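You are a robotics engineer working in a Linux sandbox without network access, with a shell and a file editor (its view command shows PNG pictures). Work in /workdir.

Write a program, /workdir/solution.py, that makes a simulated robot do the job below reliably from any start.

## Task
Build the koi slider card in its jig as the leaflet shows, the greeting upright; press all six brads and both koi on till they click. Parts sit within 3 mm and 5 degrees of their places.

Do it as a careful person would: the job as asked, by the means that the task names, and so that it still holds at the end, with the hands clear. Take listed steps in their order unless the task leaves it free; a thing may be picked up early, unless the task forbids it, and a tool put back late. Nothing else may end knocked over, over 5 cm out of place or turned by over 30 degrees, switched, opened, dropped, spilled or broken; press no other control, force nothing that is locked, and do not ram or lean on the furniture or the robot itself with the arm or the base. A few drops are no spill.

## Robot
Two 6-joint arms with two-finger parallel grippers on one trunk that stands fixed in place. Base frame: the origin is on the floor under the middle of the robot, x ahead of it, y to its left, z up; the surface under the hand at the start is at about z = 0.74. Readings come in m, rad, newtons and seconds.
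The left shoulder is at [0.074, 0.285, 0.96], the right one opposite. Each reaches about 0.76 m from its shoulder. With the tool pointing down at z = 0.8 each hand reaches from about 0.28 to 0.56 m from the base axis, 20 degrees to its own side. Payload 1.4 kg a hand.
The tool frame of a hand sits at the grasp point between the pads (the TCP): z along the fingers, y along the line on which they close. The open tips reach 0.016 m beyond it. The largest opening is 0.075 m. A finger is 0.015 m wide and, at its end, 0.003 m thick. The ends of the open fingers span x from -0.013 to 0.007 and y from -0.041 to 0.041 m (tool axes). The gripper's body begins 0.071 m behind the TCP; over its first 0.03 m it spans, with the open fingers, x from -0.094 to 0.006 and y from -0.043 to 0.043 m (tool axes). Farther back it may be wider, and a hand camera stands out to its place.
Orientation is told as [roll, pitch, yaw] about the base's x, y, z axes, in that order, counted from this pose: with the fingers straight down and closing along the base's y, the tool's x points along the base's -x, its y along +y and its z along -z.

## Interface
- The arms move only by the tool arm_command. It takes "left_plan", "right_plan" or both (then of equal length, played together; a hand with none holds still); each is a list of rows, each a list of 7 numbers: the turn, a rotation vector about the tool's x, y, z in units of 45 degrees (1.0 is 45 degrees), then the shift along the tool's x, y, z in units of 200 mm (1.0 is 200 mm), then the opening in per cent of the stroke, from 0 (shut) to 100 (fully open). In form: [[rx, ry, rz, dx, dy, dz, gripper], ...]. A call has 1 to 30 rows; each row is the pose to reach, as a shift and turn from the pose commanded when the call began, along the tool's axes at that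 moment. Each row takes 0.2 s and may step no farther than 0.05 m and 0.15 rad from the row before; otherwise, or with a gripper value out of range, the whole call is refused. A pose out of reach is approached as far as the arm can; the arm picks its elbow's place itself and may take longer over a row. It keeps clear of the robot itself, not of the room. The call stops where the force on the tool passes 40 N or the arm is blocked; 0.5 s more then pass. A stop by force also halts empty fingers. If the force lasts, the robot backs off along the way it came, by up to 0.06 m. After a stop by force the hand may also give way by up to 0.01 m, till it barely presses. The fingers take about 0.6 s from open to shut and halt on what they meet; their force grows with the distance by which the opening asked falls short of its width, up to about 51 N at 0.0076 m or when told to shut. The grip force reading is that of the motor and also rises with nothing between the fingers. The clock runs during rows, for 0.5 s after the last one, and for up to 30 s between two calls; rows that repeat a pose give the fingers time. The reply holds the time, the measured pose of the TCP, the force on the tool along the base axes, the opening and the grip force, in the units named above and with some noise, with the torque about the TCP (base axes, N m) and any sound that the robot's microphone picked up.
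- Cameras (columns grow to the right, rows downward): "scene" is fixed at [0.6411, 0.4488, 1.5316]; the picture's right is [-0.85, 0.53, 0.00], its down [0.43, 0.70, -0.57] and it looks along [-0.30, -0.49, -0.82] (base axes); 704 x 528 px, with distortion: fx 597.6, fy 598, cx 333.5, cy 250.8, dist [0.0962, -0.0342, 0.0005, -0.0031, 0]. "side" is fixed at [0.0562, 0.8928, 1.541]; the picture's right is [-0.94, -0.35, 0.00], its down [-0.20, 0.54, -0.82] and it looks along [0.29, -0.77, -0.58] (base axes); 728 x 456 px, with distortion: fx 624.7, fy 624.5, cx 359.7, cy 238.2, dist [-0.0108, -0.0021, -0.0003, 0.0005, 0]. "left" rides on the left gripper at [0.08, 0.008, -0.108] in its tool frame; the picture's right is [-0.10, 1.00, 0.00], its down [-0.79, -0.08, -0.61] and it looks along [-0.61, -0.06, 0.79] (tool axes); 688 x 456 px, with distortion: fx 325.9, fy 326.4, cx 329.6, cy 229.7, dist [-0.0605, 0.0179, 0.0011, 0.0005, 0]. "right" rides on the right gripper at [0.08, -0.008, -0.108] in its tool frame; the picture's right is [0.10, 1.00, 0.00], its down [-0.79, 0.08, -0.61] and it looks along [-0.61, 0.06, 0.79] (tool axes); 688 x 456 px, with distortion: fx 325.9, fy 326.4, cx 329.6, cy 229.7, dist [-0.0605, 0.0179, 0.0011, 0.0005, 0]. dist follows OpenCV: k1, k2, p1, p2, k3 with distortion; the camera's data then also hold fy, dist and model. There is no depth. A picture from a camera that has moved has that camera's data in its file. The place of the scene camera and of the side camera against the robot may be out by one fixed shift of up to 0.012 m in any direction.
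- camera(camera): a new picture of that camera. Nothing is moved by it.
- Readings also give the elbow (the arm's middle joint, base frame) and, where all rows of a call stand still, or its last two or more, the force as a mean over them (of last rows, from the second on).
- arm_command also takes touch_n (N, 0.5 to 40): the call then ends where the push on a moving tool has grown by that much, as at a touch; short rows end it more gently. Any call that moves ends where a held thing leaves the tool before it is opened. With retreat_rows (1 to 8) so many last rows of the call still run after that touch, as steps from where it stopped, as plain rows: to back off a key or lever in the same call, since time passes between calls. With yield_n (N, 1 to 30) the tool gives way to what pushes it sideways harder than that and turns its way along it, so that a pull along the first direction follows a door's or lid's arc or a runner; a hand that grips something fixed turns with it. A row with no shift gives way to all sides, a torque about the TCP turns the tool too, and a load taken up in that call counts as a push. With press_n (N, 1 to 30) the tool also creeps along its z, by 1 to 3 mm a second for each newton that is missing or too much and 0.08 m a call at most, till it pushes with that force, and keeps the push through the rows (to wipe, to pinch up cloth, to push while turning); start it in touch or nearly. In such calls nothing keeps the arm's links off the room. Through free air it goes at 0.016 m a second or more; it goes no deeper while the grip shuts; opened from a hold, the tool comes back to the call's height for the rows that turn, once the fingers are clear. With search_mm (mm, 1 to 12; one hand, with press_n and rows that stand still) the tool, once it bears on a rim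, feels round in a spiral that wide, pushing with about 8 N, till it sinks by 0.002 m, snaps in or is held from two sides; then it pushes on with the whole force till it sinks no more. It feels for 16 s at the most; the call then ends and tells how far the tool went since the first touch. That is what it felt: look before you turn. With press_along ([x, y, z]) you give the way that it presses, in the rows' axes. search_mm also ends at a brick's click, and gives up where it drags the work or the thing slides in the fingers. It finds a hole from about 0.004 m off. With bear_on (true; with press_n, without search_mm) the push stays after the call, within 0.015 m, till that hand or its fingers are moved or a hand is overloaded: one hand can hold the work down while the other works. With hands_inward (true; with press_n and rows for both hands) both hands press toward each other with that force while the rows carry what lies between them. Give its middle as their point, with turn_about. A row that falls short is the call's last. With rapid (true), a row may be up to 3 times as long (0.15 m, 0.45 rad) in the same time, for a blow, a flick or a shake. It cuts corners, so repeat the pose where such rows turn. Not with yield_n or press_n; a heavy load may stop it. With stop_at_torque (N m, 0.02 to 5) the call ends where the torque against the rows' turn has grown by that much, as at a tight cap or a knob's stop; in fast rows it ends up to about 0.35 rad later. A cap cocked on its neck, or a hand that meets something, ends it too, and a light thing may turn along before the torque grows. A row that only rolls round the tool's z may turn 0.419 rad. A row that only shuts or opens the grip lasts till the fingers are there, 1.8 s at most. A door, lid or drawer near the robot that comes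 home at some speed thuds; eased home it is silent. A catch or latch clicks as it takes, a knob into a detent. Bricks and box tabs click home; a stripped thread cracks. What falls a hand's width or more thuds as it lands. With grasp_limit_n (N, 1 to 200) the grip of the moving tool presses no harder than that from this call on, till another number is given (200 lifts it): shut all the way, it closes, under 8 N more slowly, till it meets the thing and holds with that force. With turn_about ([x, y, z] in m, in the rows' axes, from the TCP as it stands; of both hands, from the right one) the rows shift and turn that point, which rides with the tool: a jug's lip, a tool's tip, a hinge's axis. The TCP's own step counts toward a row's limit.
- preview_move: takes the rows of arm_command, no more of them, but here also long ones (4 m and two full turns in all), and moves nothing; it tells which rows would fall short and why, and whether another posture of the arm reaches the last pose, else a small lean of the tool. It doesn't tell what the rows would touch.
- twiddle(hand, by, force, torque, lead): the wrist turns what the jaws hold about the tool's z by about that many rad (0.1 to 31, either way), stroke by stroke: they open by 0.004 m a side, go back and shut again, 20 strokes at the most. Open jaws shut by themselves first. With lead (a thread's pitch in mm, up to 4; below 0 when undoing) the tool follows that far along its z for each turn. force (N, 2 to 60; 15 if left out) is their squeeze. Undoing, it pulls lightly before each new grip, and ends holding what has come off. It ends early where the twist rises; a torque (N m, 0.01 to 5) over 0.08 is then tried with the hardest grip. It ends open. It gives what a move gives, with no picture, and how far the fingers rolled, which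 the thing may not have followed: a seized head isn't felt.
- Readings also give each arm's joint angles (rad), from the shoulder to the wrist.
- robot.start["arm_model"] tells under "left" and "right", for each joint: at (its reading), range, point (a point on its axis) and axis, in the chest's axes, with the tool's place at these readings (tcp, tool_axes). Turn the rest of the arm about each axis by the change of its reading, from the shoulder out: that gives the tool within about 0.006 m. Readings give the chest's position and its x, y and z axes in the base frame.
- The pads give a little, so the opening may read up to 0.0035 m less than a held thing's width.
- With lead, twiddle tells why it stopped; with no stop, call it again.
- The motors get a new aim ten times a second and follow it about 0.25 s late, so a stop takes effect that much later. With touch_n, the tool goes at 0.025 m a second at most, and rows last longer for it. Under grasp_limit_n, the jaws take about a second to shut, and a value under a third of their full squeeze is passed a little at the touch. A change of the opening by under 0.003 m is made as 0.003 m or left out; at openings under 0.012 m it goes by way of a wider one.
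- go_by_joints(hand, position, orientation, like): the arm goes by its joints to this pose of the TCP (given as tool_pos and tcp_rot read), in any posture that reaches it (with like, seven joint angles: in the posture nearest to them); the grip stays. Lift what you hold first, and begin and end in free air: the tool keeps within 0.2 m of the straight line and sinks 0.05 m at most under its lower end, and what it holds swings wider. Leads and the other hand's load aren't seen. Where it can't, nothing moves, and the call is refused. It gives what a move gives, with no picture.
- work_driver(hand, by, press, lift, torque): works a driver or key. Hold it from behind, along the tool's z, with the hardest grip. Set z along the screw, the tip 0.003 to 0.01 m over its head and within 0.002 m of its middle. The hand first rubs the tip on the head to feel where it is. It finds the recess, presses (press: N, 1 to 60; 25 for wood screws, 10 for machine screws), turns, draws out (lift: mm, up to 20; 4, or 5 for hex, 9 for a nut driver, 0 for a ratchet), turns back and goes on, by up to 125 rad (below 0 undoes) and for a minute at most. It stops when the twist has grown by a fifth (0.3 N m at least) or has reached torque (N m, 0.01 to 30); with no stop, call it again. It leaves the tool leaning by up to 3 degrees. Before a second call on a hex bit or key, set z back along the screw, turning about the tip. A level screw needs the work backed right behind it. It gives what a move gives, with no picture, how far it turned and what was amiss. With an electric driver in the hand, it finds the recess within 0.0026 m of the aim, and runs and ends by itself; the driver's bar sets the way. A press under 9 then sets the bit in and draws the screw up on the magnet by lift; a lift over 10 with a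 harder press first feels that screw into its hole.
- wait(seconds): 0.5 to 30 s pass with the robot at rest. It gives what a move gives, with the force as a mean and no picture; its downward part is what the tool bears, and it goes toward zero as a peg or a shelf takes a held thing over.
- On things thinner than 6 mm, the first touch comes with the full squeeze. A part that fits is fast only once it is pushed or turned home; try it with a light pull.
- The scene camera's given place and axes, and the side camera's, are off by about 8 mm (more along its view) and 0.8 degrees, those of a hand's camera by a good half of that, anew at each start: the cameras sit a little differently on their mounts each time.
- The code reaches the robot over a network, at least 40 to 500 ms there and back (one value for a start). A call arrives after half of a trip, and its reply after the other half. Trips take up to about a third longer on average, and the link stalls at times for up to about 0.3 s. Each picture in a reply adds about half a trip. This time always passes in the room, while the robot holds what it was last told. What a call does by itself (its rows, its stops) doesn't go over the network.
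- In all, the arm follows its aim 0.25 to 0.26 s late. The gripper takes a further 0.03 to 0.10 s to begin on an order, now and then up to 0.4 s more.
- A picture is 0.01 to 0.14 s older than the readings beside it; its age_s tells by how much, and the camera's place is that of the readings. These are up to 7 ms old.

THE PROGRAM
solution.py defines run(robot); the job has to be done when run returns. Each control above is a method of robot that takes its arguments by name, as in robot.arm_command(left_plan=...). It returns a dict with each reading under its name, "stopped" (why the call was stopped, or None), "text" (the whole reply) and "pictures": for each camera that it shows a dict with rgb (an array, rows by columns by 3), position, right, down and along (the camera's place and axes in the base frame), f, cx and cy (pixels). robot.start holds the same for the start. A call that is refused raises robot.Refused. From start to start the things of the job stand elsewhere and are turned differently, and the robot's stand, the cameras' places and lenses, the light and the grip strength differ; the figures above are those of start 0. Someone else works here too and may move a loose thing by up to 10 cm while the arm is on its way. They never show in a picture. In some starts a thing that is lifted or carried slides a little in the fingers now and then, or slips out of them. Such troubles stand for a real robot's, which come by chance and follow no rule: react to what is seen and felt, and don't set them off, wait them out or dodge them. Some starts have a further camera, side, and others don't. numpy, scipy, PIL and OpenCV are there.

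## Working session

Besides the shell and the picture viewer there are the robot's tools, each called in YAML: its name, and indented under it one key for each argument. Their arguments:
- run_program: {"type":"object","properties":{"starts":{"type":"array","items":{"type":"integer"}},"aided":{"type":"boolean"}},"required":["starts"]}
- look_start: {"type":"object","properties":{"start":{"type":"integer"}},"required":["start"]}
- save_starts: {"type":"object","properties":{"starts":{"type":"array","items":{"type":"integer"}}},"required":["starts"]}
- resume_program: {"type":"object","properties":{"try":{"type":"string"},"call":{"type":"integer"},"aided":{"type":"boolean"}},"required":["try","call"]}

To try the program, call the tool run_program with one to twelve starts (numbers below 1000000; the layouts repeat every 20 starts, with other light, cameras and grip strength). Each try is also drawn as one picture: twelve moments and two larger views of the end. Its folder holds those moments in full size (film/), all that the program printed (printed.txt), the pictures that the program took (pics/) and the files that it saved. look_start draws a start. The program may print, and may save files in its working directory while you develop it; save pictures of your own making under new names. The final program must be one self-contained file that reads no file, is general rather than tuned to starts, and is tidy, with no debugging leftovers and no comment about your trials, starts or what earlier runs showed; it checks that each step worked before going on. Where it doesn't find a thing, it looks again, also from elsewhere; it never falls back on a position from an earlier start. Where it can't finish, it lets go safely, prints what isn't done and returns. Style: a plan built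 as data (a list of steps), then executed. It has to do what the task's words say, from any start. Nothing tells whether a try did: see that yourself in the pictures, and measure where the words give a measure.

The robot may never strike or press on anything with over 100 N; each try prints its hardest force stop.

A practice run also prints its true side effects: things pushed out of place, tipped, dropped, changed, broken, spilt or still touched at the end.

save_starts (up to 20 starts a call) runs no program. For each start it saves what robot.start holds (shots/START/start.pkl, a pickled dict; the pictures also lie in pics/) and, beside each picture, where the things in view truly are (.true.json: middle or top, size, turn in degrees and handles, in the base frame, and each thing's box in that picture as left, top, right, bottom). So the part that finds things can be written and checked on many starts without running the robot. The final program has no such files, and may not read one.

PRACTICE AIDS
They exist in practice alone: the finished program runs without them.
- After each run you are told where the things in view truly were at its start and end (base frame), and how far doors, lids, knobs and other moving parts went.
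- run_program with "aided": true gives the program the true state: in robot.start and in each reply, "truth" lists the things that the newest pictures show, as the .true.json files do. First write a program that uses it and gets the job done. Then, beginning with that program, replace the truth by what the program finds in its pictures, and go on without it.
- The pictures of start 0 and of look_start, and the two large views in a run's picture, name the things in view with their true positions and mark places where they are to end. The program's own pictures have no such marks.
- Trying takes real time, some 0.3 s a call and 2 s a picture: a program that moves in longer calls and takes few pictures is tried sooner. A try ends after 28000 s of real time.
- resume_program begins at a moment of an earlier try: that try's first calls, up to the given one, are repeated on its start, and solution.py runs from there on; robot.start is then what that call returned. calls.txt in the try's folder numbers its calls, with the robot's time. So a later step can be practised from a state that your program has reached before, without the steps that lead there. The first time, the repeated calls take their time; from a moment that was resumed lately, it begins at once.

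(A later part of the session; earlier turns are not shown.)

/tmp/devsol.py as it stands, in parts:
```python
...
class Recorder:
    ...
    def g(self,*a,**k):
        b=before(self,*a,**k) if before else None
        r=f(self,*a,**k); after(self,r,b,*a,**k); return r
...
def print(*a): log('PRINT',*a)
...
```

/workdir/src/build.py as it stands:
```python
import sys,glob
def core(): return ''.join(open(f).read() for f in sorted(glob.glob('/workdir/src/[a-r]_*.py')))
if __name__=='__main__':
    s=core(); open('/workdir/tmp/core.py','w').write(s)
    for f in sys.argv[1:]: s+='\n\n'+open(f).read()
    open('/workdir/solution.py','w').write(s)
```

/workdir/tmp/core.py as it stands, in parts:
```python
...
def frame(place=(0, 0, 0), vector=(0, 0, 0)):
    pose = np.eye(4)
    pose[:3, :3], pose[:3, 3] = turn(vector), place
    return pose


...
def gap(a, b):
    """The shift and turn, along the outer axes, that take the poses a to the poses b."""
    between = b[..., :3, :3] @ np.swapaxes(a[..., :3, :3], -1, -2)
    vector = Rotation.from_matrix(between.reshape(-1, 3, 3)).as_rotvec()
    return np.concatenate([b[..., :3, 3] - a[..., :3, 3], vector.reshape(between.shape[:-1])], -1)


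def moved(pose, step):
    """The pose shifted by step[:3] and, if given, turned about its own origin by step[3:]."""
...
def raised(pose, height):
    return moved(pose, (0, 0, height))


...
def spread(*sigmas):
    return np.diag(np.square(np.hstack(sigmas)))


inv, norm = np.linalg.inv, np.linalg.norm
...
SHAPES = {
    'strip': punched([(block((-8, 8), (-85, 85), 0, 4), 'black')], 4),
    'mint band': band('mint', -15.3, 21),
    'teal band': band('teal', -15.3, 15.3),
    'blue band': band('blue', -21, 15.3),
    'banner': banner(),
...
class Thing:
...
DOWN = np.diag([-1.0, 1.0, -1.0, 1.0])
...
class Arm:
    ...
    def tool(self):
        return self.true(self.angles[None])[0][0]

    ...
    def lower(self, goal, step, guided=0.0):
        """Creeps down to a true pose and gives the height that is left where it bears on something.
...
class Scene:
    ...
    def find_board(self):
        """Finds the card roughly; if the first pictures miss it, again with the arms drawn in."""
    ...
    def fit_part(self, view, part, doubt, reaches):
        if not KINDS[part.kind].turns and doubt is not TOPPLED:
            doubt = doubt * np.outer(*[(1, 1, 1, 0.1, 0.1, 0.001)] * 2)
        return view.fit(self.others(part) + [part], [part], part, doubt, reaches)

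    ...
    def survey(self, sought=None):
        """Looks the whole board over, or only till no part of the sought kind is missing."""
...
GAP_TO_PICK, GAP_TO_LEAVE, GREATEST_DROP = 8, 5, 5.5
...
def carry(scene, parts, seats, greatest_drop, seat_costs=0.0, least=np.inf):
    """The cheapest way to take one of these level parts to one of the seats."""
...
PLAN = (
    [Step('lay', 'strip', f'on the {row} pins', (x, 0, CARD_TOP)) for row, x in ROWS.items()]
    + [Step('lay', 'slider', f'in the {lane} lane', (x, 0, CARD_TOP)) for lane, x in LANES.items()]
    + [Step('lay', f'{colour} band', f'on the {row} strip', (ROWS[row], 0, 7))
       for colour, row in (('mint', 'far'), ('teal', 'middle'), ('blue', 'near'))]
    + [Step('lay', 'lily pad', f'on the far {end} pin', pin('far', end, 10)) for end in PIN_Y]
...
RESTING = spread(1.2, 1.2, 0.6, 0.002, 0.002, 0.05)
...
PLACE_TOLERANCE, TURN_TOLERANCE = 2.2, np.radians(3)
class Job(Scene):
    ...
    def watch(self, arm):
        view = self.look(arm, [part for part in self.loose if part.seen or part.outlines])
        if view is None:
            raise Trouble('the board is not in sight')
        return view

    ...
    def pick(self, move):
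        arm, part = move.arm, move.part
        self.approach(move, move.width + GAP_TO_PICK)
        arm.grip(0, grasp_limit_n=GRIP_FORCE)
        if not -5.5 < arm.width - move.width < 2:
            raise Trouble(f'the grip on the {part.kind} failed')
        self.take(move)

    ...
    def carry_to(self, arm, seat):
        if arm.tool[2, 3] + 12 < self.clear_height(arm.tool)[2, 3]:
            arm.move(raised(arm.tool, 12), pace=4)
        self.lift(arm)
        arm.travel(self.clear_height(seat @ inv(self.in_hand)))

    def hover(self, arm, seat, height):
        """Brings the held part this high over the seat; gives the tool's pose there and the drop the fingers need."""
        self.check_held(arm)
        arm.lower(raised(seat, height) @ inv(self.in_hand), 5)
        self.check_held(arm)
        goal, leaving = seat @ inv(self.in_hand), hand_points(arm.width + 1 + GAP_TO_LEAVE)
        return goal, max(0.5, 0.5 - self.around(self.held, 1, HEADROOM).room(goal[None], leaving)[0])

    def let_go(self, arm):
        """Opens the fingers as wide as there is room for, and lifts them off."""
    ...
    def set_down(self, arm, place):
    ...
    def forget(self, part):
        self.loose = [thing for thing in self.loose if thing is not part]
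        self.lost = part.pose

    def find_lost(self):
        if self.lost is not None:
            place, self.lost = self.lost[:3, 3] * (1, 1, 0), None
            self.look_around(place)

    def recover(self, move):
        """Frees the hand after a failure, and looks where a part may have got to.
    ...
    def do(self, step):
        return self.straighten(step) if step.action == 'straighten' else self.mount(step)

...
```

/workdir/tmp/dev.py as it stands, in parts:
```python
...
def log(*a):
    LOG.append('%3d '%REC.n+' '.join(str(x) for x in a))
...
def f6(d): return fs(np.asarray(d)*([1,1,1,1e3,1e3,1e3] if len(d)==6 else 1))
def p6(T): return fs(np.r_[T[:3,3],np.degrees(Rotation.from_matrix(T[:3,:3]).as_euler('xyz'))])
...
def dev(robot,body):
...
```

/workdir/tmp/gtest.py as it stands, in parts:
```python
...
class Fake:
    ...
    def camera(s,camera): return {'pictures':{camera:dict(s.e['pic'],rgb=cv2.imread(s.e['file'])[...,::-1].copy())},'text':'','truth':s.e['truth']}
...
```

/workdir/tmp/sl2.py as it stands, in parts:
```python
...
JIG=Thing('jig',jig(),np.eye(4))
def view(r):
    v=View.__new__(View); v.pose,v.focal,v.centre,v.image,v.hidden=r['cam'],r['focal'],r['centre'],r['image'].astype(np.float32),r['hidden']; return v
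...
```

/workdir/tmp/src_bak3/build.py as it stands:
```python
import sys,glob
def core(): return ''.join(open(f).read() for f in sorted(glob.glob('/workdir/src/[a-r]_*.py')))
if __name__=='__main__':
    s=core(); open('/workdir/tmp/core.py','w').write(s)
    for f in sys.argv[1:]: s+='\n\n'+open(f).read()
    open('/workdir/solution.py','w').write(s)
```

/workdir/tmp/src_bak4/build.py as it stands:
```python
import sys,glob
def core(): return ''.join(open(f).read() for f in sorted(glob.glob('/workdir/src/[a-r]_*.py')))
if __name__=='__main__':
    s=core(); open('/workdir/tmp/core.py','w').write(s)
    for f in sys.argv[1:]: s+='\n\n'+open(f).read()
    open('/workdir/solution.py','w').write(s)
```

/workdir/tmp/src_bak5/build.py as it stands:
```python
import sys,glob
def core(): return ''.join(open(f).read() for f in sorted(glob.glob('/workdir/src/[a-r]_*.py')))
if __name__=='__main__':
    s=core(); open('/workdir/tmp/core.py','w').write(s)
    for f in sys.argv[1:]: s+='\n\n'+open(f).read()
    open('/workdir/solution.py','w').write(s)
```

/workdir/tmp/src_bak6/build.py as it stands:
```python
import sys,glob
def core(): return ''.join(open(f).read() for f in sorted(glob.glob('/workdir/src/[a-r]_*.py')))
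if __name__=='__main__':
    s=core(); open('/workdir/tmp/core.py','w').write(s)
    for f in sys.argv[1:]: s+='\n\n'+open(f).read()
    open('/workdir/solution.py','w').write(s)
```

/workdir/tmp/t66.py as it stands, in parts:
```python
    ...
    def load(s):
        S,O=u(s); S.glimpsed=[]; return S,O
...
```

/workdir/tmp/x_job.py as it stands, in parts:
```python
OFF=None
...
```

```bash
cd /workdir/src; cat > ../tmp/x_catch.py <<'EOF'
def experiment(robot):
    global hand_cost
    job=Job(robot); job.find_board(); job.survey()
    for step in PLAN[:3]: assert job.do(step)
    rng=np.random.default_rng(int(abs(robot.start['left_tool_pos'][0])*1e6)); plain=hand_cost; out=[]
    part=[p for p in job.loose if p.kind=='slider'][0]; home=part.pose.copy()
    for k in range(9):
        step=PLAN[3+k%2]; seat=frame(step.seat); move=None
        try:
            hand_cost=lambda tools: plain(tools)+rng.uniform(0,0.5,len(tools))
            parts=sorted([p for p in job.loose if p.kind=='slider'],key=lambda p:norm(p.pose[:2,3]))
            if not parts: job.survey('slider'); continue
            part=parts[0]
            move=carry(job,[part],[seat],0); hand_cost=plain
            if not move: log('no move'); continue
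            arm=move.arm; job.pick(move); job.carry_to(arm,move.seat)
            off=rng.choice((-1,1))*rng.uniform(1.2,2.4)
            goal,drop=job.hover(arm,moved(move.seat,(off,0,0)),14)
            left=arm.lower(raised(goal,drop),2.2,guided=4-drop); lag=gap(arm.command,arm.reading)[2]
            job.let_go(arm)
            part.pose=seat; view=job.watch(arm)
            fit=job.fit_part(view,part,RESTING,(10,5,3,3))
            ok=fit.support>=0.45 and norm(gap(seat,part.pose)[:2])<PLACE_TOLERANCE
            t=min([t for t in REC.truth if 'slider' in t['name']],key=lambda t:norm(np.array(t['centre'])*1000-OFF-seat[:3,3]))
            log('RESULT off %.1f left %.1f lag %.1f'%(off,left,lag),'ok',ok,'sup %.2f'%fit.support,'est',f6(gap(seat,part.pose)[:3]),'true',f6(np.array(t['centre'])*1000-OFF-seat[:3,3]-(0,0,6.5)),'tilt',t.get('tilt',0),'tool',p6(arm.tool@DOWN)[-18:])
            out.append(dict(cam=view.pose,focal=view.focal,centre=view.centre,image=view.image.astype(np.float16),hidden=view.hidden,built=[(t.kind,t.pose) for t in job.built],seat=seat,tilt=t.get('tilt',0),left=left,true=np.array(t['centre'])*1000-OFF))
            pickle.dump(out,open('catch.pkl','wb'))
            if t.get('tilt',0)>2 or t['centre'][2]*1000-OFF[2]>11:
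                job.forget(part); job.find_lost()
                part=min([p for p in job.loose if p.kind=='slider'],key=lambda p:norm(p.pose[:2,3]))
                move=carry(job,[part],[home],GREATEST_DROP); job.pick(move); job.set_down(move.arm,move.seat)
        except Trouble as e:
            log('PRINT',e); hand_cost=plain
            with suppress(Trouble): job.recover(move)
def run(robot): dev(robot,experiment)
EOF
python3 build.py ../tmp/dev.py ../tmp/x_job.py ../tmp/x_catch.py
```

```text
(no output)
```

run_program:
  starts: [284,285,288,291,292,294]
  aided: true

```text
start 284: the program ran to its end; ended at 831 s after 506 calls; force stops 0; side effects: none; picture: runs/055_start284/film.png
truly, at the start (base frame, m): black spacer strip middle [0.609, -0.25, 0.761], turned -90.0 degrees; black spacer strip middle [0.561, -0.25, 0.761], turned -90.0 degrees; black spacer strip middle [0.513, -0.25, 0.761], turned -90.0 degrees; mint green inked band middle [0.522, 0.24, 0.76], turned -90.0 degrees; teal inked band middle [0.447, 0.24, 0.76], turned -90.0 degrees; blue inked band middle [0.597, 0.24, 0.76], turned -90.0 degrees; greeting banner middle [0.377, 0.24, 0.76], turned -90.0 degrees; lily pad middle [0.377, -0.195, 0.76], turned -90.0 degrees; white slider middle [0.417, 0.092, 0.755], turned -78.0 degrees; lily pad middle [0.377, -0.295, 0.76], turned -90.0 degrees; white slider middle [0.42, -0.045, 0.755], turned -90.0 degrees; orange koi middle [0.447, -0.192, 0.761], turned -90.0 degrees; orange koi middle [0.447, -0.292, 0.761], turned -90.0 degrees; gold brad middle [0.341, 0.33, 0.754], turned -94.0 degrees; gold brad middle [0.475, -0.141, 0.754], turned -89.0 degrees; gold brad middle [0.61, 0.124, 0.754],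 turned 113.0 degrees
truly, at the end (base frame, m): black spacer strip middle [0.493, -0.004, 0.754], turned -90.0 degrees; black spacer strip middle [0.582, -0.005, 0.754], turned -90.0 degrees; black spacer strip middle [0.538, -0.004, 0.754], turned -90.0 degrees; mint green inked band middle [0.522, 0.24, 0.76], turned -90.0 degrees; teal inked band middle [0.447, 0.24, 0.76], turned -90.0 degrees; blue inked band middle [0.597, 0.24, 0.76], turned -90.0 degrees; greeting banner middle [0.377, 0.24, 0.76], turned -90.0 degrees; lily pad middle [0.377, -0.195, 0.76], turned -90.0 degrees; white slider middle [0.417, 0.092, 0.755], turned -78.0 degrees; lily pad middle [0.377, -0.295, 0.76], turned -90.0 degrees; white slider middle [0.559, -0.004, 0.758], turned -88.0 degrees; orange koi middle [0.447, -0.192, 0.761], turned -90.0 degrees; orange koi middle [0.447, -0.292, 0.761], turned -90.0 degrees; gold brad middle [0.341, 0.33, 0.754], turned -94.0 degrees; gold brad middle [0.475, -0.141, 0.754], turned -89.0 degrees; gold brad middle [0.61, 0.124, 0.754], turned 113.0 degrees

start 285: the program ran to its end; ended at 778 s after 490 calls; force stops 0; side effects: none; picture: runs/055_start285/film.png
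truly, at the start (base frame, m): black spacer strip middle [0.559, -0.25, 0.761], turned -90.0 degrees; black spacer strip middle [0.511, -0.25, 0.761], turned -90.0 degrees; black spacer strip middle [0.463, -0.25, 0.761], turned -90.0 degrees; mint green inked band middle [0.472, 0.24, 0.76], turned -90.0 degrees; teal inked band middle [0.397, 0.24, 0.76], turned -90.0 degrees; blue inked band middle [0.547, 0.24, 0.76], turned -90.0 degrees; greeting banner middle [0.327, 0.24, 0.76], turned -90.0 degrees; lily pad middle [0.327, -0.195, 0.76], turned -90.0 degrees; white slider middle [0.434, 0.119, 0.755], turned 15.0 degrees; lily pad middle [0.327, -0.295, 0.76], turned -90.0 degrees; white slider middle [0.387, -0.009, 0.755], turned 152.0 degrees; orange koi middle [0.397, -0.192, 0.761], turned -90.0 degrees; orange koi middle [0.397, -0.292, 0.761], turned -90.0 degrees; gold brad middle [0.351, 0.081, 0.754], turned 116.0 degrees; gold brad middle [0.521, 0.12, 0.754], turned 100.0 degrees; gold brad middle [0.386, -0.107, 0.754], turned 65.0 degrees
truly, at the end (base frame, m): black spacer strip middle [0.442, -0.004, 0.754], turned -90.0 degrees; black spacer strip middle [0.531, -0.004, 0.754], turned -90.0 degrees; black spacer strip middle [0.486, -0.005, 0.754], turned -90.0 degrees; mint green inked band middle [0.472, 0.24, 0.76], turned -90.0 degrees; teal inked band middle [0.397, 0.24, 0.76], turned -90.0 degrees; blue inked band middle [0.547, 0.24, 0.76], turned -90.0 degrees; greeting banner middle [0.327, 0.24, 0.76], turned -90.0 degrees; lily pad middle [0.327, -0.195, 0.76], turned -90.0 degrees; white slider middle [0.434, 0.119, 0.755], turned 15.0 degrees; lily pad middle [0.327, -0.295, 0.76], turned -90.0 degrees; white slider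 middle [0.387, -0.008, 0.755], turned 5.0 degrees; orange koi middle [0.397, -0.192, 0.761], turned -90.0 degrees; orange koi middle [0.397, -0.292, 0.761], turned -90.0 degrees; gold brad middle [0.351, 0.081, 0.754], turned 116.0 degrees; gold brad middle [0.521, 0.12, 0.754], turned 100.0 degrees; gold brad middle [0.386, -0.107, 0.754], turned 65.0 degrees

start 288: the program ran to its end; ended at 729 s after 372 calls; force stops 0; side effects: none; picture: runs/055_start288/film.png
truly, at the start (base frame, m): black spacer strip middle [0.609, -0.25, 0.761], turned -90.0 degrees; black spacer strip middle [0.561, -0.25, 0.761], turned -90.0 degrees; black spacer strip middle [0.513, -0.25, 0.761], turned -90.0 degrees; mint green inked band middle [0.522, 0.24, 0.76], turned -90.0 degrees; teal inked band middle [0.447, 0.24, 0.76], turned -90.0 degrees; blue inked band middle [0.597, 0.24, 0.76], turned -90.0 degrees; greeting banner middle [0.377, 0.24, 0.76], turned -90.0 degrees; lily pad middle [0.377, -0.195, 0.76], turned -90.0 degrees; white slider middle [0.42, 0.035, 0.755], turned -90.0 degrees; lily pad middle [0.377, -0.295, 0.76], turned -90.0 degrees; white slider middle [0.435, 0.082, 0.755], turned 39.0 degrees; orange koi middle [0.447, -0.192, 0.761], turned -90.0 degrees; orange koi middle [0.447, -0.292, 0.761], turned -90.0 degrees; gold brad middle [0.372, 0.009, 0.754], turned 165.0 degrees; gold brad middle [0.34, 0.217, 0.754], turned -29.0 degrees; gold brad middle [0.331, -0.104, 0.754], turned 149.0 degrees
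truly, at the end (base frame, m): black spacer strip middle [0.492, -0.005, 0.754], turned -90.0 degrees; black spacer strip middle [0.581, -0.004, 0.754], turned -90.0 degrees; black spacer strip middle [0.537, -0.005, 0.754], turned -90.0 degrees; mint green inked band middle [0.522, 0.24, 0.76], turned -90.0 degrees; teal inked band middle [0.447, 0.24, 0.76], turned -90.0 degrees; blue inked band middle [0.597, 0.24, 0.76], turned -90.0 degrees; greeting banner middle [0.377, 0.24, 0.76], turned -90.0 degrees; lily pad middle [0.377, -0.195, 0.76], turned -90.0 degrees; white slider middle [0.435, 0.081, 0.768], turned -123.0 degrees; lily pad middle [0.377, -0.295, 0.76], turned -90.0 degrees; white slider middle [0.438, 0.083, 0.755], turned 39.0 degrees; orange koi middle [0.447, -0.192, 0.761], turned -90.0 degrees; orange koi middle [0.447, -0.292, 0.761], turned -90.0 degrees; gold brad middle [0.372, 0.009, 0.754], turned 165.0 degrees; gold brad middle [0.34, 0.217, 0.754], turned -29.0 degrees; gold brad middle [0.331, -0.104, 0.754], turned 149.0 degrees

start 291: the program ran to its end; ended at 1021 s after 508 calls; force stops 0; side effects: none; picture: runs/055_start291/film.png
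truly, at the start (base frame, m): black spacer strip middle [0.609, -0.3, 0.761], turned -90.0 degrees; black spacer strip middle [0.561, -0.3, 0.761], turned -90.0 degrees; black spacer strip middle [0.513, -0.3, 0.761], turned -90.0 degrees; mint green inked band middle [0.522, 0.19, 0.76], turned -90.0 degrees; teal inked band middle [0.447, 0.19, 0.76], turned -90.0 degrees; blue inked band middle [0.597, 0.19, 0.76], turned -90.0 degrees; greeting banner middle [0.377, 0.19, 0.76], turned -90.0 degrees; lily pad middle [0.377, -0.245, 0.76], turned -90.0 degrees; white slider middle [0.42, -0.015, 0.755], turned -90.0 degrees; lily pad middle [0.377, -0.345, 0.76], turned -90.0 degrees; white slider middle [0.423, -0.125, 0.755], turned 96.0 degrees; orange koi middle [0.447, -0.242, 0.761], turned -90.0 degrees; orange koi middle [0.447, -0.342, 0.761], turned -90.0 degrees; gold brad middle [0.364, 0.031, 0.754], turned 139.0 degrees; gold brad middle [0.369, -0.198, 0.754], turned 54.0 degrees; gold brad middle [0.329, 0.06, 0.754], turned 67.0 degrees
truly, at the end (base frame, m): black spacer strip middle [0.493, -0.055, 0.754], turned -90.0 degrees; black spacer strip middle [0.538, -0.054, 0.754], turned -90.0 degrees; black spacer strip middle [0.582, -0.054, 0.754], turned -90.0 degrees; mint green inked band middle [0.522, 0.19, 0.76], turned -90.0 degrees; teal inked band middle [0.447, 0.19, 0.76], turned -90.0 degrees; blue inked band middle [0.597, 0.19, 0.76], turned -90.0 degrees; greeting banner middle [0.377, 0.19, 0.76], turned -90.0 degrees; lily pad middle [0.377, -0.245, 0.76], turned -90.0 degrees; white slider middle [0.565, -0.044, 0.759], turned -138.0 degrees; lily pad middle [0.377, -0.345, 0.76], turned -90.0 degrees; white slider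 middle [0.423, -0.125, 0.755], turned 96.0 degrees; orange koi middle [0.447, -0.242, 0.761], turned -90.0 degrees; orange koi middle [0.447, -0.342, 0.761], turned -90.0 degrees; gold brad middle [0.364, 0.031, 0.754], turned 139.0 degrees; gold brad middle [0.369, -0.198, 0.754], turned 54.0 degrees; gold brad middle [0.329, 0.061, 0.754], turned 66.0 degrees

start 292: the program ran to its end; ended at 1013 s after 650 calls; force stops 0; side effects: none; picture: runs/055_start292/film.png
truly, at the start (base frame, m): black spacer strip middle [0.559, -0.2, 0.761], turned -90.0 degrees; black spacer strip middle [0.511, -0.2, 0.761], turned -90.0 degrees; black spacer strip middle [0.463, -0.2, 0.761], turned -90.0 degrees; mint green inked band middle [0.472, 0.29, 0.76], turned -90.0 degrees; teal inked band middle [0.397, 0.29, 0.76], turned -90.0 degrees; blue inked band middle [0.547, 0.29, 0.76], turned -90.0 degrees; greeting banner middle [0.327, 0.29, 0.76], turned -90.0 degrees; lily pad middle [0.327, -0.145, 0.76], turned -90.0 degrees; white slider middle [0.391, 0.158, 0.755], turned 1.0 degrees; lily pad middle [0.327, -0.245, 0.76], turned -90.0 degrees; white slider middle [0.371, 0.117, 0.755], turned 75.0 degrees; orange koi middle [0.397, -0.142, 0.761], turned -90.0 degrees; orange koi middle [0.397, -0.242, 0.761], turned -90.0 degrees; gold brad middle [0.295, -0.015, 0.754], turned -146.0 degrees; gold brad middle [0.266, -0.169, 0.745], turned 38.0 degrees; gold brad middle [0.282, -0.063, 0.754], turned 31.0 degrees
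truly, at the end (base frame, m): black spacer strip middle [0.442, 0.046, 0.754], turned -90.0 degrees; black spacer strip middle [0.531, 0.046, 0.754], turned -90.0 degrees; black spacer strip middle [0.487, 0.046, 0.754], turned -90.0 degrees; mint green inked band middle [0.472, 0.29, 0.76], turned -90.0 degrees; teal inked band middle [0.397, 0.29, 0.76], turned -90.0 degrees; blue inked band middle [0.547, 0.29, 0.76], turned -90.0 degrees; greeting banner middle [0.327, 0.29, 0.76], turned -90.0 degrees; lily pad middle [0.327, -0.145, 0.76], turned -90.0 degrees; white slider middle [0.391, 0.158, 0.755], turned 1.0 degrees; lily pad middle [0.327, -0.245, 0.76], turned -90.0 degrees; white slider middle [0.37, 0.118, 0.755], turned -89.0 degrees; orange koi middle [0.397, -0.143, 0.761], turned -90.0 degrees; orange koi middle [0.397, -0.243, 0.761], turned -90.0 degrees; gold brad middle [0.295, -0.015, 0.754], turned -146.0 degrees; gold brad middle [0.266, -0.169, 0.745], turned 38.0 degrees; gold brad middle [0.282, -0.063, 0.754], turned 31.0 degrees

start 294: the program ran to its end; ended at 663 s after 372 calls; force stops 0; side effects: none; picture: runs/055_start294/film.png
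truly, at the start (base frame, m): black spacer strip middle [0.509, -0.3, 0.761], turned -90.0 degrees; black spacer strip middle [0.461, -0.3, 0.761], turned -90.0 degrees; black spacer strip middle [0.413, -0.3, 0.761], turned -90.0 degrees; mint green inked band middle [0.422, 0.19, 0.76], turned -90.0 degrees; teal inked band middle [0.347, 0.19, 0.76], turned -90.0 degrees; blue inked band middle [0.497, 0.19, 0.76], turned -90.0 degrees; greeting banner middle [0.277, 0.19, 0.76], turned -90.0 degrees; lily pad middle [0.277, -0.245, 0.76], turned -90.0 degrees; white slider middle [0.336, 0.022, 0.755], turned -60.0 degrees; lily pad middle [0.277, -0.345, 0.76], turned -90.0 degrees; white slider middle [0.32, -0.095, 0.755], turned -90.0 degrees; orange koi middle [0.347, -0.242, 0.761], turned -90.0 degrees; orange koi middle [0.347, -0.342, 0.761], turned -90.0 degrees; gold brad middle [0.205, 0.003, 0.745], turned 17.0 degrees; gold brad middle [0.229, -0.061, 0.754], turned -74.0 degrees; gold brad middle [0.33, -0.179, 0.754], turned 6.0 degrees
truly, at the end (base frame, m): black spacer strip middle [0.392, -0.055, 0.754], turned -90.0 degrees; black spacer strip middle [0.436, -0.054, 0.754], turned -90.0 degrees; black spacer strip middle [0.482, -0.054, 0.754], turned -90.0 degrees; mint green inked band middle [0.422, 0.19, 0.76], turned -90.0 degrees; teal inked band middle [0.347, 0.19, 0.76], turned -90.0 degrees; blue inked band middle [0.497, 0.19, 0.76], turned -90.0 degrees; greeting banner middle [0.277, 0.19, 0.76], turned -90.0 degrees; lily pad middle [0.277, -0.245, 0.76], turned -90.0 degrees; white slider middle [0.336, 0.022, 0.755], turned -60.0 degrees; lily pad middle [0.277, -0.345, 0.76], turned -90.0 degrees; white slider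 middle [0.416, -0.054, 0.76], turned -46.0 degrees; orange koi middle [0.347, -0.242, 0.761], turned -90.0 degrees; orange koi middle [0.347, -0.342, 0.761], turned -90.0 degrees; gold brad middle [0.205, 0.003, 0.745], turned 17.0 degrees; gold brad middle [0.229, -0.061, 0.754], turned -74.0 degrees; gold brad middle [0.33, -0.179, 0.754], turned 6.0 degrees
```

```bash
cd /workdir; for d in runs/055_*; do echo == $d; grep -E "RESULT|PRINT|no move|Trace|Error" $d/log.txt $d/printed.txt -h | cut -c1-170; done
```

```text
== runs/055_start284
188 RESULT off -1.6 left 0.0 lag 4.2 ok True sup 0.79 est [-0.7 0.4 -0.2] true [-1 0 0] tilt 0 tool .4 0.3 -30.1 29.8]
203 PRINT something is in the way beside the slider
243 RESULT off -1.5 left -0.4 lag 3.3 ok True sup 0.72 est [-1 -0.3 -0.3] true [-2 0 0] tilt 0 tool .6 -0.2 -29.4 -30]
246 PRINT the slider is not where it was
291 RESULT off 2.3 left 3.1 lag 12.7 ok False sup 0.15 est [-0.3 -0.7 0] true [5 -1 3] tilt 11 tool 2 0.1 -30.2 -30.1]
313 PRINT something is in the way beside the slider
355 RESULT off -2.2 left 2.5 lag 12.3 ok True sup 0.82 est [-0.4 1.9 0] true [0 2 0] tilt 0 tool .8 0.1 -30.6 14.9]
392 RESULT off 1.5 left -0.5 lag 4.3 ok True sup 0.70 est [1 -0.2 0.2] true [2 0 0] tilt 0 tool 8.9 -0.4 -29.4 15]
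428 RESULT off 1.3 left 3.6 lag 13.8 ok False sup 0.30 est [-0.4 0.7 0.1] true [2 3 2] tilt 10 tool .8 0.8 -29.7 59.5]
506 RESULT off -2.4 left 1.7 lag 12.0 ok True sup 0.67 est [-0.5 0.5 -0.1] true [0 1 0] tilt 0 tool 57 0.1 -30.5 45.2]
== runs/055_start285
187 RESULT off -1.9 left 0.2 lag 2.6 ok True sup 0.76 est [-1.5 -0.1 -0.3] true [-1 0 0] tilt 0 tool 55.5 0 -19.3 14.9]
219 RESULT off -1.3 left 0.3 lag 0.2 ok True sup 0.64 est [-0.4 0.2 -0.1] true [0 0 0] tilt 0 tool 9 -0.2 -20.1 45.1]
222 PRINT the slider is not where it was
266 RESULT off -2.1 left -0.5 lag 6.9 ok True sup 0.73 est [-0.9 0.7 0.1] true [-1 0 0] tilt 0 tool .4 54.8 0 0 135.1]
302 RESULT off -1.7 left 0.1 lag 4.9 ok True sup 0.96 est [-0.5 0.3 0] true [-1 0 0] tilt 0 tool .7 0.3 20.2 150.3]
340 RESULT off -2.0 left -0.3 lag 4.3 ok True sup 0.92 est [-0.5 0.7 0] true [-1 1 0] tilt 0 tool .6 0.2 20.2 135.1]
374 RESULT off -2.3 left -0.0 lag 2.7 ok True sup 0.65 est [-1 0.6 -0.1] true [-2 0 0] tilt 0 tool 55.3 0.2 -19 44.6]
409 RESULT off -1.4 left 0.4 lag 3.2 ok True sup 0.77 est [-1.1 1 -0.1] true [-2 1 0] tilt 0 tool 6 -0.1 -19.4 30.4]
448 RESULT off 1.5 left 3.4 lag 12.7 ok True sup 0.80 est [1.4 -0.2 -0.1] true [1 0 2] tilt 10 tool 55.8 0.7 10.2 150]
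== runs/055_start288
192 RESULT off 2.2 left 0.1 lag 3.4 ok True sup 0.94 est [1.6 -0.9 0] true [1 -1 0] tilt 0 tool 6 -0.4 29.9 -90.6]
231 RESULT off -2.2 left 3.9 lag 13.6 ok False sup 0.42 est [-2 0.4 0] true [-3 1 2] tilt 10 tool 62.5 0 40.4 -74.9]
240 PRINT the slider is not where it was
288 RESULT off -1.7 left 1.8 lag 12.8 ok True sup 0.92 est [-0.7 0.1 0] true [-1 0 0] tilt 0 tool 5 -0.7 29.7 -90.7]
326 RESULT off 2.3 left 3.5 lag 14.0 ok False sup 0.25 est [0.9 0.4 0.2] true [2 1 2] tilt 10 tool 57.2 0 -30.2 75.2]
372 no move
372 no move
372 no move
372 no move
372 no move
== runs/055_start291
165 PRINT something is in the way beside the slider
204 RESULT off 1.9 left -0.5 lag 2.9 ok True sup 0.93 est [1.5 -0.2 0] true [2 0 0] tilt 0 tool 8.9 0.1 9.9 -74.8]
240 RESULT off 1.8 left 3.6 lag 12.7 ok False sup 0.92 est [2.2 1.4 0.1] true [2 1 2] tilt 10 tool 7 -0.4 39.7 -90.2]
257 PRINT the grip on the slider failed
271 PRINT the grip on the slider failed
277 PRINT the slider is not where it was
326 RESULT off 1.9 left 3.7 lag 13.5 ok True sup 0.98 est [1.5 -0.8 0] true [0 0 2] tilt 9 tool .1 0.4 29.3 135.6]
404 RESULT off 1.6 left 3.1 lag 13.4 ok False sup 0.25 est [0.8 -0.4 0] true [5 2 3] tilt 11 tool 7.7 -0.2 -30.4 60]
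417 PRINT the slider is not where it was
429 PRINT the slider is not where it was
475 RESULT off 1.6 left 2.2 lag 12.1 ok False sup 0.16 est [-0.2 0.2 -0.1] true [5 0 3] tilt 11 tool 4.9 0.1 -39.9 -30]
498 PRINT the right arm was stopped (stopped in row 2 (right hand): the held thing left the tool; the commanded pose is now the measured one)
== runs/055_start292
195 RESULT off -1.5 left 0.2 lag 9.5 ok False sup 0.89 est [-2 1.7 0] true [-2 2 0] tilt 0 tool 6.1 0 10.7 -135.2]
233 RESULT off 1.8 left 2.6 lag 13.6 ok True sup 0.80 est [1.4 0.1 -0.1] true [1 1 2] tilt 10 tool 4 -0.3 0.2 -105.3]
311 RESULT off -2.0 left 3.9 lag 12.6 ok True sup 0.65 est [-1.8 -0.8 0.2] true [-1 0 2] tilt 10 tool 56.9 0.4 0 -135.3]
387 RESULT off -2.0 left 0.3 lag 3.5 ok True sup 0.83 est [-1.6 -0.2 0.1] true [-1 0 0] tilt 0 tool  -0.2 -9.8 -105.4]
424 RESULT off 2.1 left 4.1 lag 12.3 ok False sup 0.89 est [2.1 0.7 -0.1] true [2 1 2] tilt 10 tool  -0.5 20.2 -135.1]
501 RESULT off -1.8 left -0.3 lag 5.0 ok True sup 0.91 est [-0.8 0 -0.1] true [-1 1 0] tilt 0 tool .9 0.1 -9.5 -29.9]
537 RESULT off -2.1 left -0.9 lag 5.2 ok True sup 0.88 est [0 -0.5 0] true [0 0 0] tilt 0 tool .5 0.1 0.1 -150.1]
571 RESULT off 1.9 left -0.5 lag 1.7 ok True sup 0.82 est [0.5 0.2 0] true [0 0 0] tilt 0 tool  57.6 -0.1 0 59.7]
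609 RESULT off 2.2 left 3.0 lag 13.1 ok False sup 0.36 est [1.2 -1.3 0] true [3 -1 2] tilt 10 tool 56.5 0.5 0 -134.6]
== runs/055_start294
186 RESULT off -1.5 left 0.5 lag 2.8 ok True sup 0.73 est [-0.6 0.1 -0.1] true [-1 0 0] tilt 0 tool 56.8 0.6 0.1 89.9]
221 RESULT off -1.9 left 0.1 lag 3.2 ok True sup 0.94 est [-1.1 -0.4 -0.1] true [-2 0 0] tilt 0 tool .3 -0.6 0.2 -30.3]
261 RESULT off -2.4 left -1.1 lag 9.2 ok True sup 0.83 est [0.4 0.5 0] true [0 0 0] tilt 0 tool  56.5 0.1 0 -15.2]
295 RESULT off -2.2 left 0.0 lag 2.3 ok True sup 0.96 est [-1.5 0.4 -0.2] true [-2 0 0] tilt 0 tool  54.1 -0.1 0.4 15]
329 RESULT off 1.7 left -0.2 lag 1.2 ok True sup 0.81 est [1.6 -0.3 0.1] true [2 -1 0] tilt 0 tool .7 -0.1 0.1 -60.3]
365 RESULT off 1.9 left 4.3 lag 11.8 ok True sup 0.59 est [1.6 -0.1 0.2] true [1 1 2] tilt 10 tool 3 56 -0.3 0.8 -30]
372 Traceback (most recent call last):
AttributeError: 'NoneType' object has no attribute 'arm'
372 PRINT EXC art],[home],GREATEST_DROP); job.pick(move); job.set_down(move.arm,move.seat)
AttributeError: 'NoneType' object has no attribute 'arm'
```

```bash
cd /workdir/src; python3 build.py; cd ../tmp; cat > ct1.py <<'EOF'
from sl2 import *
R=sum(([dict(r,d=f[12:20]) for r in pickle.load(open(f,'rb'))] for f in sorted(glob.glob('../runs/055*/catch.pkl'))),[])
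def things(r): return [JIG]+[Thing(k,SHAPES[k],p) for k,p in r['built']]
if __name__=='__main__':
  for r in sorted(R,key=lambda r:r['tilt']>2):
    v=view(r); out=[]; T=things(r)
    for s in (0,1,-1):
        part=Thing('slider',SHAPES['slider'],moved(r['seat'],(1.5*s,0,2*abs(s),0,-0.157*s,0)))
        f=v.fit(T+[part],[part],part,spread(1.0,1.5,0.2,0.002,0.002,0.0001),(10,5,3,3)); out.append('%.2f/%d %s'%(f.support,f.seen,gap(r['seat'],f.pose)[:2].round(1)))
    part=Thing('slider',SHAPES['slider'],r['seat'])
    f=v.fit(T+[part],[part],part,spread(1.5,1.5,1,0.002,0.12,0.0001),(10,5,3,3)); g=gap(r['seat'],f.pose)
    print(r['d'],r['tilt'],(r['true']-r['seat'][:3,3])[:2].round(),' | '.join(out),' || %.2f'%f.support,g[:3].round(1),'%.0f'%np.degrees(g[4]))
EOF
OMP_NUM_THREADS=1 python3 ct1.py
```

```text
start284 0 [-1.  0.] 0.79/56 [-0.7  0.4] | 0.35/80 [1.5 0.5] | 0.64/91 [-1.4  0.2]  || 0.77 [-0.7  0.4 -0.3] 1
start284 0 [-2.  0.] 0.54/54 [-0.8 -0.4] | 0.38/82 [ 1.2 -0.2] | 0.60/90 [-2.1  0.3]  || 0.78 [-1.1 -0.4 -0.5] 1
start284 0 [0. 2.] 0.82/56 [-0.3  1.9] | 0.30/82 [1.9 1.7] | 0.72/92 [-1.4  1.4]  || 0.80 [-0.3  1.9 -0.1] -2
start284 0 [2. 0.] 0.68/60 [ 1.1 -0.2] | 0.33/80 [ 1.2 -0.3] | 0.67/90 [-0.1 -0.5]  || 0.72 [ 1.1 -0.3  0.3] -1
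start284 0 [0. 1.] 0.68/53 [-0.5  0.5] | 0.35/82 [1.3 1.1] | 0.50/88 [-1.   0.1]  || 0.66 [-0.4  0.6 -0.1] -0
start285 0 [-1.  0.] 0.63/54 [-1.2 -0.2] | 0.34/79 [0.7 0.1] | 0.67/87 [-2.6 -0.6]  || 0.88 [-1.4 -0.1 -0.6] -3
start285 0 [0. 0.] 0.63/51 [-0.3  0.3] | 0.48/77 [1.  0.5] | 0.59/86 [-1.  -0.3]  || 0.65 [-0.3  0.3 -0.1] -1
start285 0 [-1.  0.] 0.80/44 [-0.8  0.7] | 0.93/74 [-0.   0.2] | 0.53/81 [-0.8  0.5]  || 0.88 [-1.   0.8  0.2] -4
start285 0 [-1.  0.] 0.95/55 [-0.5  0.3] | 0.89/79 [0.1 0.3] | 0.72/74 [-0.6  0.3]  || 0.95 [-0.5  0.3 -0. ] -1
start285 0 [-1.  1.] 0.91/53 [-0.6  0.7] | 0.94/80 [-0.1  0.5] | 0.91/78 [-0.5  0.4]  || 0.92 [-0.6  0.7  0. ] -0
start285 0 [-2.  0.] 0.57/49 [-0.8  0.6] | 0.49/79 [ 0.2 -0. ] | 0.63/87 [-2.2 -0.7]  || 0.50 [-1.1  0.5 -0.4] -3
start285 0 [-2.  1.] 0.61/49 [-1.   1.1] | 0.45/76 [0.7 1. ] | 0.68/85 [-2.   0.4]  || 0.77 [-1.1  1.  -0.3] -2
start288 0 [ 1. -1.] 0.94/64 [ 1.5 -0.9] | 0.96/80 [ 1.8 -0.8] | 0.94/79 [ 1.2 -0.8]  || 0.95 [ 1.6 -0.9  0.1] 1
start288 0 [-1.  0.] 0.92/59 [-0.6  0.1] | 0.88/81 [-0.3  0.1] | 0.93/82 [-1.1  0.1]  || 0.93 [-0.7  0.   0. ] -0
start291 0 [2. 0.] 0.95/61 [ 1.5 -0.2] | 0.86/79 [1.5 0.4] | 0.85/80 [1.  0.2]  || 0.94 [ 1.5 -0.2  0. ] 1
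start292 0 [-2.  2.] 0.77/56 [-1.6  1.8] | 0.94/77 [-1.2  2.1] | 0.72/79 [-1.7  2.1]  || 0.96 [-2.   1.8  0.1] -2
start292 0 [-1.  0.] 0.82/51 [-1.5 -0.2] | 0.71/77 [-0.9  0.8] | 0.64/70 [-1.6  0.8]  || 0.93 [-1.7 -0.2  0.1] -2
start292 0 [-1.  1.] 0.91/46 [-0.9  0.1] | 0.51/79 [-0.   0.3] | 0.85/78 [-2.   0.8]  || 0.93 [-0.9  0.  -0.3] 1
start292 0 [0. 0.] 0.94/51 [-0.1 -0.6] | 0.93/76 [ 0.6 -0.3] | 0.64/80 [-0.8 -0.4]  || 0.92 [-0.  -0.6  0. ] -2
start292 0 [0. 0.] 0.78/51 [0.5 0.1] | 0.62/80 [ 0.6 -0.1] | 0.78/74 [-0.1 -0.3]  || 0.89 [ 0.6  0.3 -0. ] 2
start294 0 [-1.  0.] 0.75/52 [-0.6  0. ] | 0.66/74 [-0.  -0.6] | 0.47/75 [-0.7 -0.7]  || 0.75 [-0.7  0.1 -0.1] -1
start294 0 [-2.  0.] 0.89/46 [-1.1 -0.5] | 0.59/78 [-0.4 -0.3] | 0.92/75 [-2.1 -0. ]  || 0.91 [-1.2 -0.5 -0.2] -1
start294 0 [0. 0.] 0.85/52 [0.3 0.5] | 0.60/82 [1.1 0.5] | 0.92/77 [-0.5  0.6]  || 0.77 [0.5 0.5 0.1] 3
start294 0 [-2.  0.] 0.89/47 [-1.2  0.4] | 0.50/78 [-0.5  0.4] | 0.92/76 [-2.4  0.1]  || 0.93 [-1.6  0.4 -0.3] 1
start294 0 [ 2. -1.] 0.76/54 [ 1.3 -0.3] | 0.72/80 [1.4 0.4] | 0.76/71 [0.9 0.4]  || 0.94 [ 1.6 -0.3  0.2] 2
start284 11 [ 5. -1.] 0.20/56 [-0.4 -0.9] | 0.27/83 [2.2 0. ] | 0.31/88 [-1.5 -0.6]  || 0.19 [-0.3 -1.   0.2] -1
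start284 10 [2. 3.] 0.28/54 [-0.2  1. ] | 0.65/82 [2.7 1.1] | 0.17/88 [-0.5  0.8]  || 0.31 [0.  0.6 0.3] -3
start285 10 [1. 0.] 0.80/51 [ 1.2 -0.2] | 0.84/74 [ 2.3 -0.4] | 0.61/80 [ 0.8 -0.2]  || 0.83 [ 1.8 -0.3 -0.3] -2
start288 10 [-3.  1.] 0.31/62 [-1.3  0.6] | 0.31/80 [1.1 0.4] | 0.68/78 [-3.7  0.5]  || 0.66 [-2.8  0.8  0. ] -0
start288 10 [2. 1.] 0.25/64 [0.7 0.3] | 0.61/83 [2.9 0.4] | 0.16/83 [-0.3  1. ]  || 0.33 [2.  0.5 0.6] -3
start291 10 [2. 1.] 0.86/58 [2.  1.4] | 0.95/81 [2.5 1.3] | 0.40/80 [-0.7  1.1]  || 0.94 [2.2 1.5 0.1] 1
start291 9 [0. 0.] 0.98/57 [ 1.5 -0.8] | 0.96/80 [ 1.7 -0.8] | 0.92/75 [ 1.1 -0.8]  || 0.98 [ 1.5 -0.8 -0. ] 1
start291 11 [5. 2.] 0.27/55 [ 0.6 -0.2] | 0.21/84 [ 2.4 -0.9] | 0.24/86 [-0.4 -0.1]  || 0.26 [ 0.7 -0.3 -0.1] 2
start291 11 [5. 0.] 0.13/62 [-0.   0.2] | 0.66/87 [3.7 0.9] | 0.27/97 [-0.8 -1.5]  || 0.31 [-0.6  0.2 -0.5] -5
start292 10 [1. 1.] 0.82/55 [1.2 0.1] | 0.92/72 [2.1 1. ] | 0.54/78 [0.5 0.8]  || 0.78 [ 1.6  0.1 -0.2] -3
start292 10 [-1.  0.] 0.56/50 [-1.2 -0.8] | 0.40/75 [1.2 0.2] | 0.94/77 [-2.5 -0.4]  || 0.66 [-2.4 -0.8  0.5] 3
start292 10 [2. 1.] 0.77/57 [1.8 0.8] | 0.94/80 [2.5 0.9] | 0.33/80 [0.1 0.6]  || 0.92 [ 2.4  0.7 -0.2] -1
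start292 10 [ 3. -1.] 0.40/47 [ 1.  -1.4] | 0.72/76 [ 3.4 -1.2] | 0.15/79 [-1.  -0.3]  || 0.53 [ 1.9 -1.6 -0.2] 0
start294 10 [1. 1.] 0.51/51 [ 0.8 -0. ] | 0.94/80 [2.6 0.1] | 0.24/75 [-0.8  0.4]  || 0.73 [ 2.2 -0.2  0.5] -2
```

```bash
cd /workdir; sed -n 230,246p runs/054_start304/calls.txt; cat > solution.py <<'EOF'
def run(robot):
    s = robot.start
    print({k: v for k, v in s.items() if k.startswith('right') and 'joint' not in k})
    r = robot.camera(camera='right')
    for t in r['truth']:
        if 'slider' in t['name'] or 'strip' in t['name']:
            print(t['name'], t['centre'], t.get('tilt'), t.get('yaw'))
EOF
```

```text
230 371.0 s arm_command
231 372.4 s arm_command
232 373.8 s arm_command
233 375.2 s arm_command
234 376.6 s arm_command
235 377.7 s arm_command
236 378.9 s arm_command
237 379.0 s camera
238 380.3 s arm_command
239 381.5 s arm_command
240 382.7 s arm_command
241 383.9 s arm_command
242 385.0 s arm_command
243 386.2 s arm_command
244 387.2 s arm_command
245 388.6 s arm_command
246 389.7 s arm_command
```

resume_program:
  try: "054_start304"
  call: 240
  aided: true

```text
start 304: the program ran to its end; ended at 383 s after 1 calls; force stops 0; side effects: sc slider1 is still touched; picture: runs/056_start304/film.png
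truly, at the start (base frame, m): black spacer strip middle [0.609, -0.25, 0.761], turned -90.0 degrees; black spacer strip middle [0.561, -0.25, 0.761], turned -90.0 degrees; black spacer strip middle [0.513, -0.25, 0.761], turned -90.0 degrees; mint green inked band middle [0.522, 0.24, 0.76], turned -90.0 degrees; teal inked band middle [0.447, 0.24, 0.76], turned -90.0 degrees; blue inked band middle [0.597, 0.24, 0.76], turned -90.0 degrees; greeting banner middle [0.377, 0.24, 0.76], turned -90.0 degrees; lily pad middle [0.377, -0.195, 0.76], turned -90.0 degrees; white slider middle [0.417, 0.092, 0.755], turned -78.0 degrees; lily pad middle [0.377, -0.295, 0.76], turned -90.0 degrees; white slider middle [0.42, -0.045, 0.755], turned -90.0 degrees; orange koi middle [0.447, -0.192, 0.761], turned -90.0 degrees; orange koi middle [0.447, -0.292, 0.761], turned -90.0 degrees; gold brad middle [0.341, 0.33, 0.754], turned -94.0 degrees; gold brad middle [0.475, -0.141, 0.754], turned -89.0 degrees; gold brad middle [0.61, 0.124, 0.754], turned 113.0 degrees
truly, at the end (base frame, m): black spacer strip middle [0.493, -0.005, 0.754], turned -90.0 degrees; black spacer strip middle [0.581, -0.005, 0.754], turned -90.0 degrees; black spacer strip middle [0.536, -0.005, 0.754], turned -90.0 degrees; mint green inked band middle [0.522, 0.24, 0.76], turned -90.0 degrees; teal inked band middle [0.447, 0.24, 0.76], turned -90.0 degrees; blue inked band middle [0.597, 0.24, 0.76], turned -90.0 degrees; greeting banner middle [0.377, 0.24, 0.76], turned -90.0 degrees; lily pad middle [0.377, -0.195, 0.76], turned -90.0 degrees; white slider middle [0.417, 0.092, 0.755], turned -78.0 degrees; lily pad middle [0.377, -0.295, 0.76], turned -90.0 degrees; white slider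 middle [0.559, -0.005, 0.764], turned -75.0 degrees; orange koi middle [0.447, -0.192, 0.761], turned -90.0 degrees; orange koi middle [0.447, -0.292, 0.761], turned -90.0 degrees; gold brad middle [0.341, 0.33, 0.754], turned -94.0 degrees; gold brad middle [0.475, -0.141, 0.754], turned -89.0 degrees; gold brad middle [0.61, 0.124, 0.754], turned 113.0 degrees
{'right_tool_pos': [0.5526, -0.0104, 0.7781], 'right_tcp_rot': [0.077, -0.492, 0.428], 'right_force': [-0.4, -1.4, 0.6], 'right_mean force': [-2.6, -1.49, 0.27], 'right_moment': [0.01, -0.02, 0.02], 'right_width': 0.0085, 'right_grasp_force': 39.5, 'right_elbow': [0.281, -0.1751, 1.083]}
black spacer strip [0.493, -0.005, 0.754] 0 -90.0
black spacer strip [0.581, -0.005, 0.754] 0 -90.0
black spacer strip [0.536, -0.005, 0.754] 0 -90.0
white slider [0.417, 0.092, 0.755] 0 -78.0
white slider [0.559, -0.005, 0.764] 0 -75.0
```

```bash
cd /workdir; sed -n 236,256p runs/054_start304/calls.txt
```

```text
236 378.9 s arm_command
237 379.0 s camera
238 380.3 s arm_command
239 381.5 s arm_command
240 382.7 s arm_command
241 383.9 s arm_command
242 385.0 s arm_command
243 386.2 s arm_command
244 387.2 s arm_command
245 388.6 s arm_command
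246 389.7 s arm_command
247 389.8 s camera
248 393.3 s arm_command
249 393.4 s camera
250 395.1 s arm_command
251 396.5 s arm_command
252 397.9 s arm_command
253 397.9 s camera
254 399.3 s arm_command
255 400.4 s arm_command
256 401.6 s arm_command
```

resume_program:
  try: "054_start304"
  call: 245
  aided: true

```text
start 304: the program ran to its end; ended at 389 s after 1 calls; force stops 0; side effects: none; picture: runs/057_start304/film.png
truly, at the start (base frame, m): black spacer strip middle [0.609, -0.25, 0.761], turned -90.0 degrees; black spacer strip middle [0.561, -0.25, 0.761], turned -90.0 degrees; black spacer strip middle [0.513, -0.25, 0.761], turned -90.0 degrees; mint green inked band middle [0.522, 0.24, 0.76], turned -90.0 degrees; teal inked band middle [0.447, 0.24, 0.76], turned -90.0 degrees; blue inked band middle [0.597, 0.24, 0.76], turned -90.0 degrees; greeting banner middle [0.377, 0.24, 0.76], turned -90.0 degrees; lily pad middle [0.377, -0.195, 0.76], turned -90.0 degrees; white slider middle [0.417, 0.092, 0.755], turned -78.0 degrees; lily pad middle [0.377, -0.295, 0.76], turned -90.0 degrees; white slider middle [0.42, -0.045, 0.755], turned -90.0 degrees; orange koi middle [0.447, -0.192, 0.761], turned -90.0 degrees; orange koi middle [0.447, -0.292, 0.761], turned -90.0 degrees; gold brad middle [0.341, 0.33, 0.754], turned -94.0 degrees; gold brad middle [0.475, -0.141, 0.754], turned -89.0 degrees; gold brad middle [0.61, 0.124, 0.754], turned 113.0 degrees
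truly, at the end (base frame, m): black spacer strip middle [0.493, -0.005, 0.754], turned -90.0 degrees; black spacer strip middle [0.581, -0.005, 0.754], turned -90.0 degrees; black spacer strip middle [0.536, -0.005, 0.754], turned -90.0 degrees; mint green inked band middle [0.522, 0.24, 0.76], turned -90.0 degrees; teal inked band middle [0.447, 0.24, 0.76], turned -90.0 degrees; blue inked band middle [0.597, 0.24, 0.76], turned -90.0 degrees; greeting banner middle [0.377, 0.24, 0.76], turned -90.0 degrees; lily pad middle [0.377, -0.195, 0.76], turned -90.0 degrees; white slider middle [0.417, 0.092, 0.755], turned -78.0 degrees; lily pad middle [0.377, -0.295, 0.76], turned -90.0 degrees; white slider middle [0.559, -0.003, 0.758], turned -75.0 degrees; orange koi middle [0.447, -0.192, 0.761], turned -90.0 degrees; orange koi middle [0.447, -0.292, 0.761], turned -90.0 degrees; gold brad middle [0.341, 0.33, 0.754], turned -94.0 degrees; gold brad middle [0.475, -0.141, 0.754], turned -89.0 degrees; gold brad middle [0.61, 0.124, 0.754], turned 113.0 degrees
{'right_tool_pos': [0.5512, -0.0097, 0.8028], 'right_tcp_rot': [0.084, -0.486, 0.419], 'right_force': [-2.6, -2.0, -1.1], 'right_moment': [0.05, -0.08, 0.03], 'right_width': 0.0185, 'right_grasp_force': 0.1, 'right_elbow': [0.277, -0.1771, 1.0901]}
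black spacer strip [0.493, -0.005, 0.754] 0 -90.0
black spacer strip [0.581, -0.005, 0.754] 0 -90.0
black spacer strip [0.536, -0.005, 0.754] 0 -90.0
white slider [0.417, 0.092, 0.755] 0 -78.0
white slider [0.559, -0.003, 0.758] 0 -75.0
```

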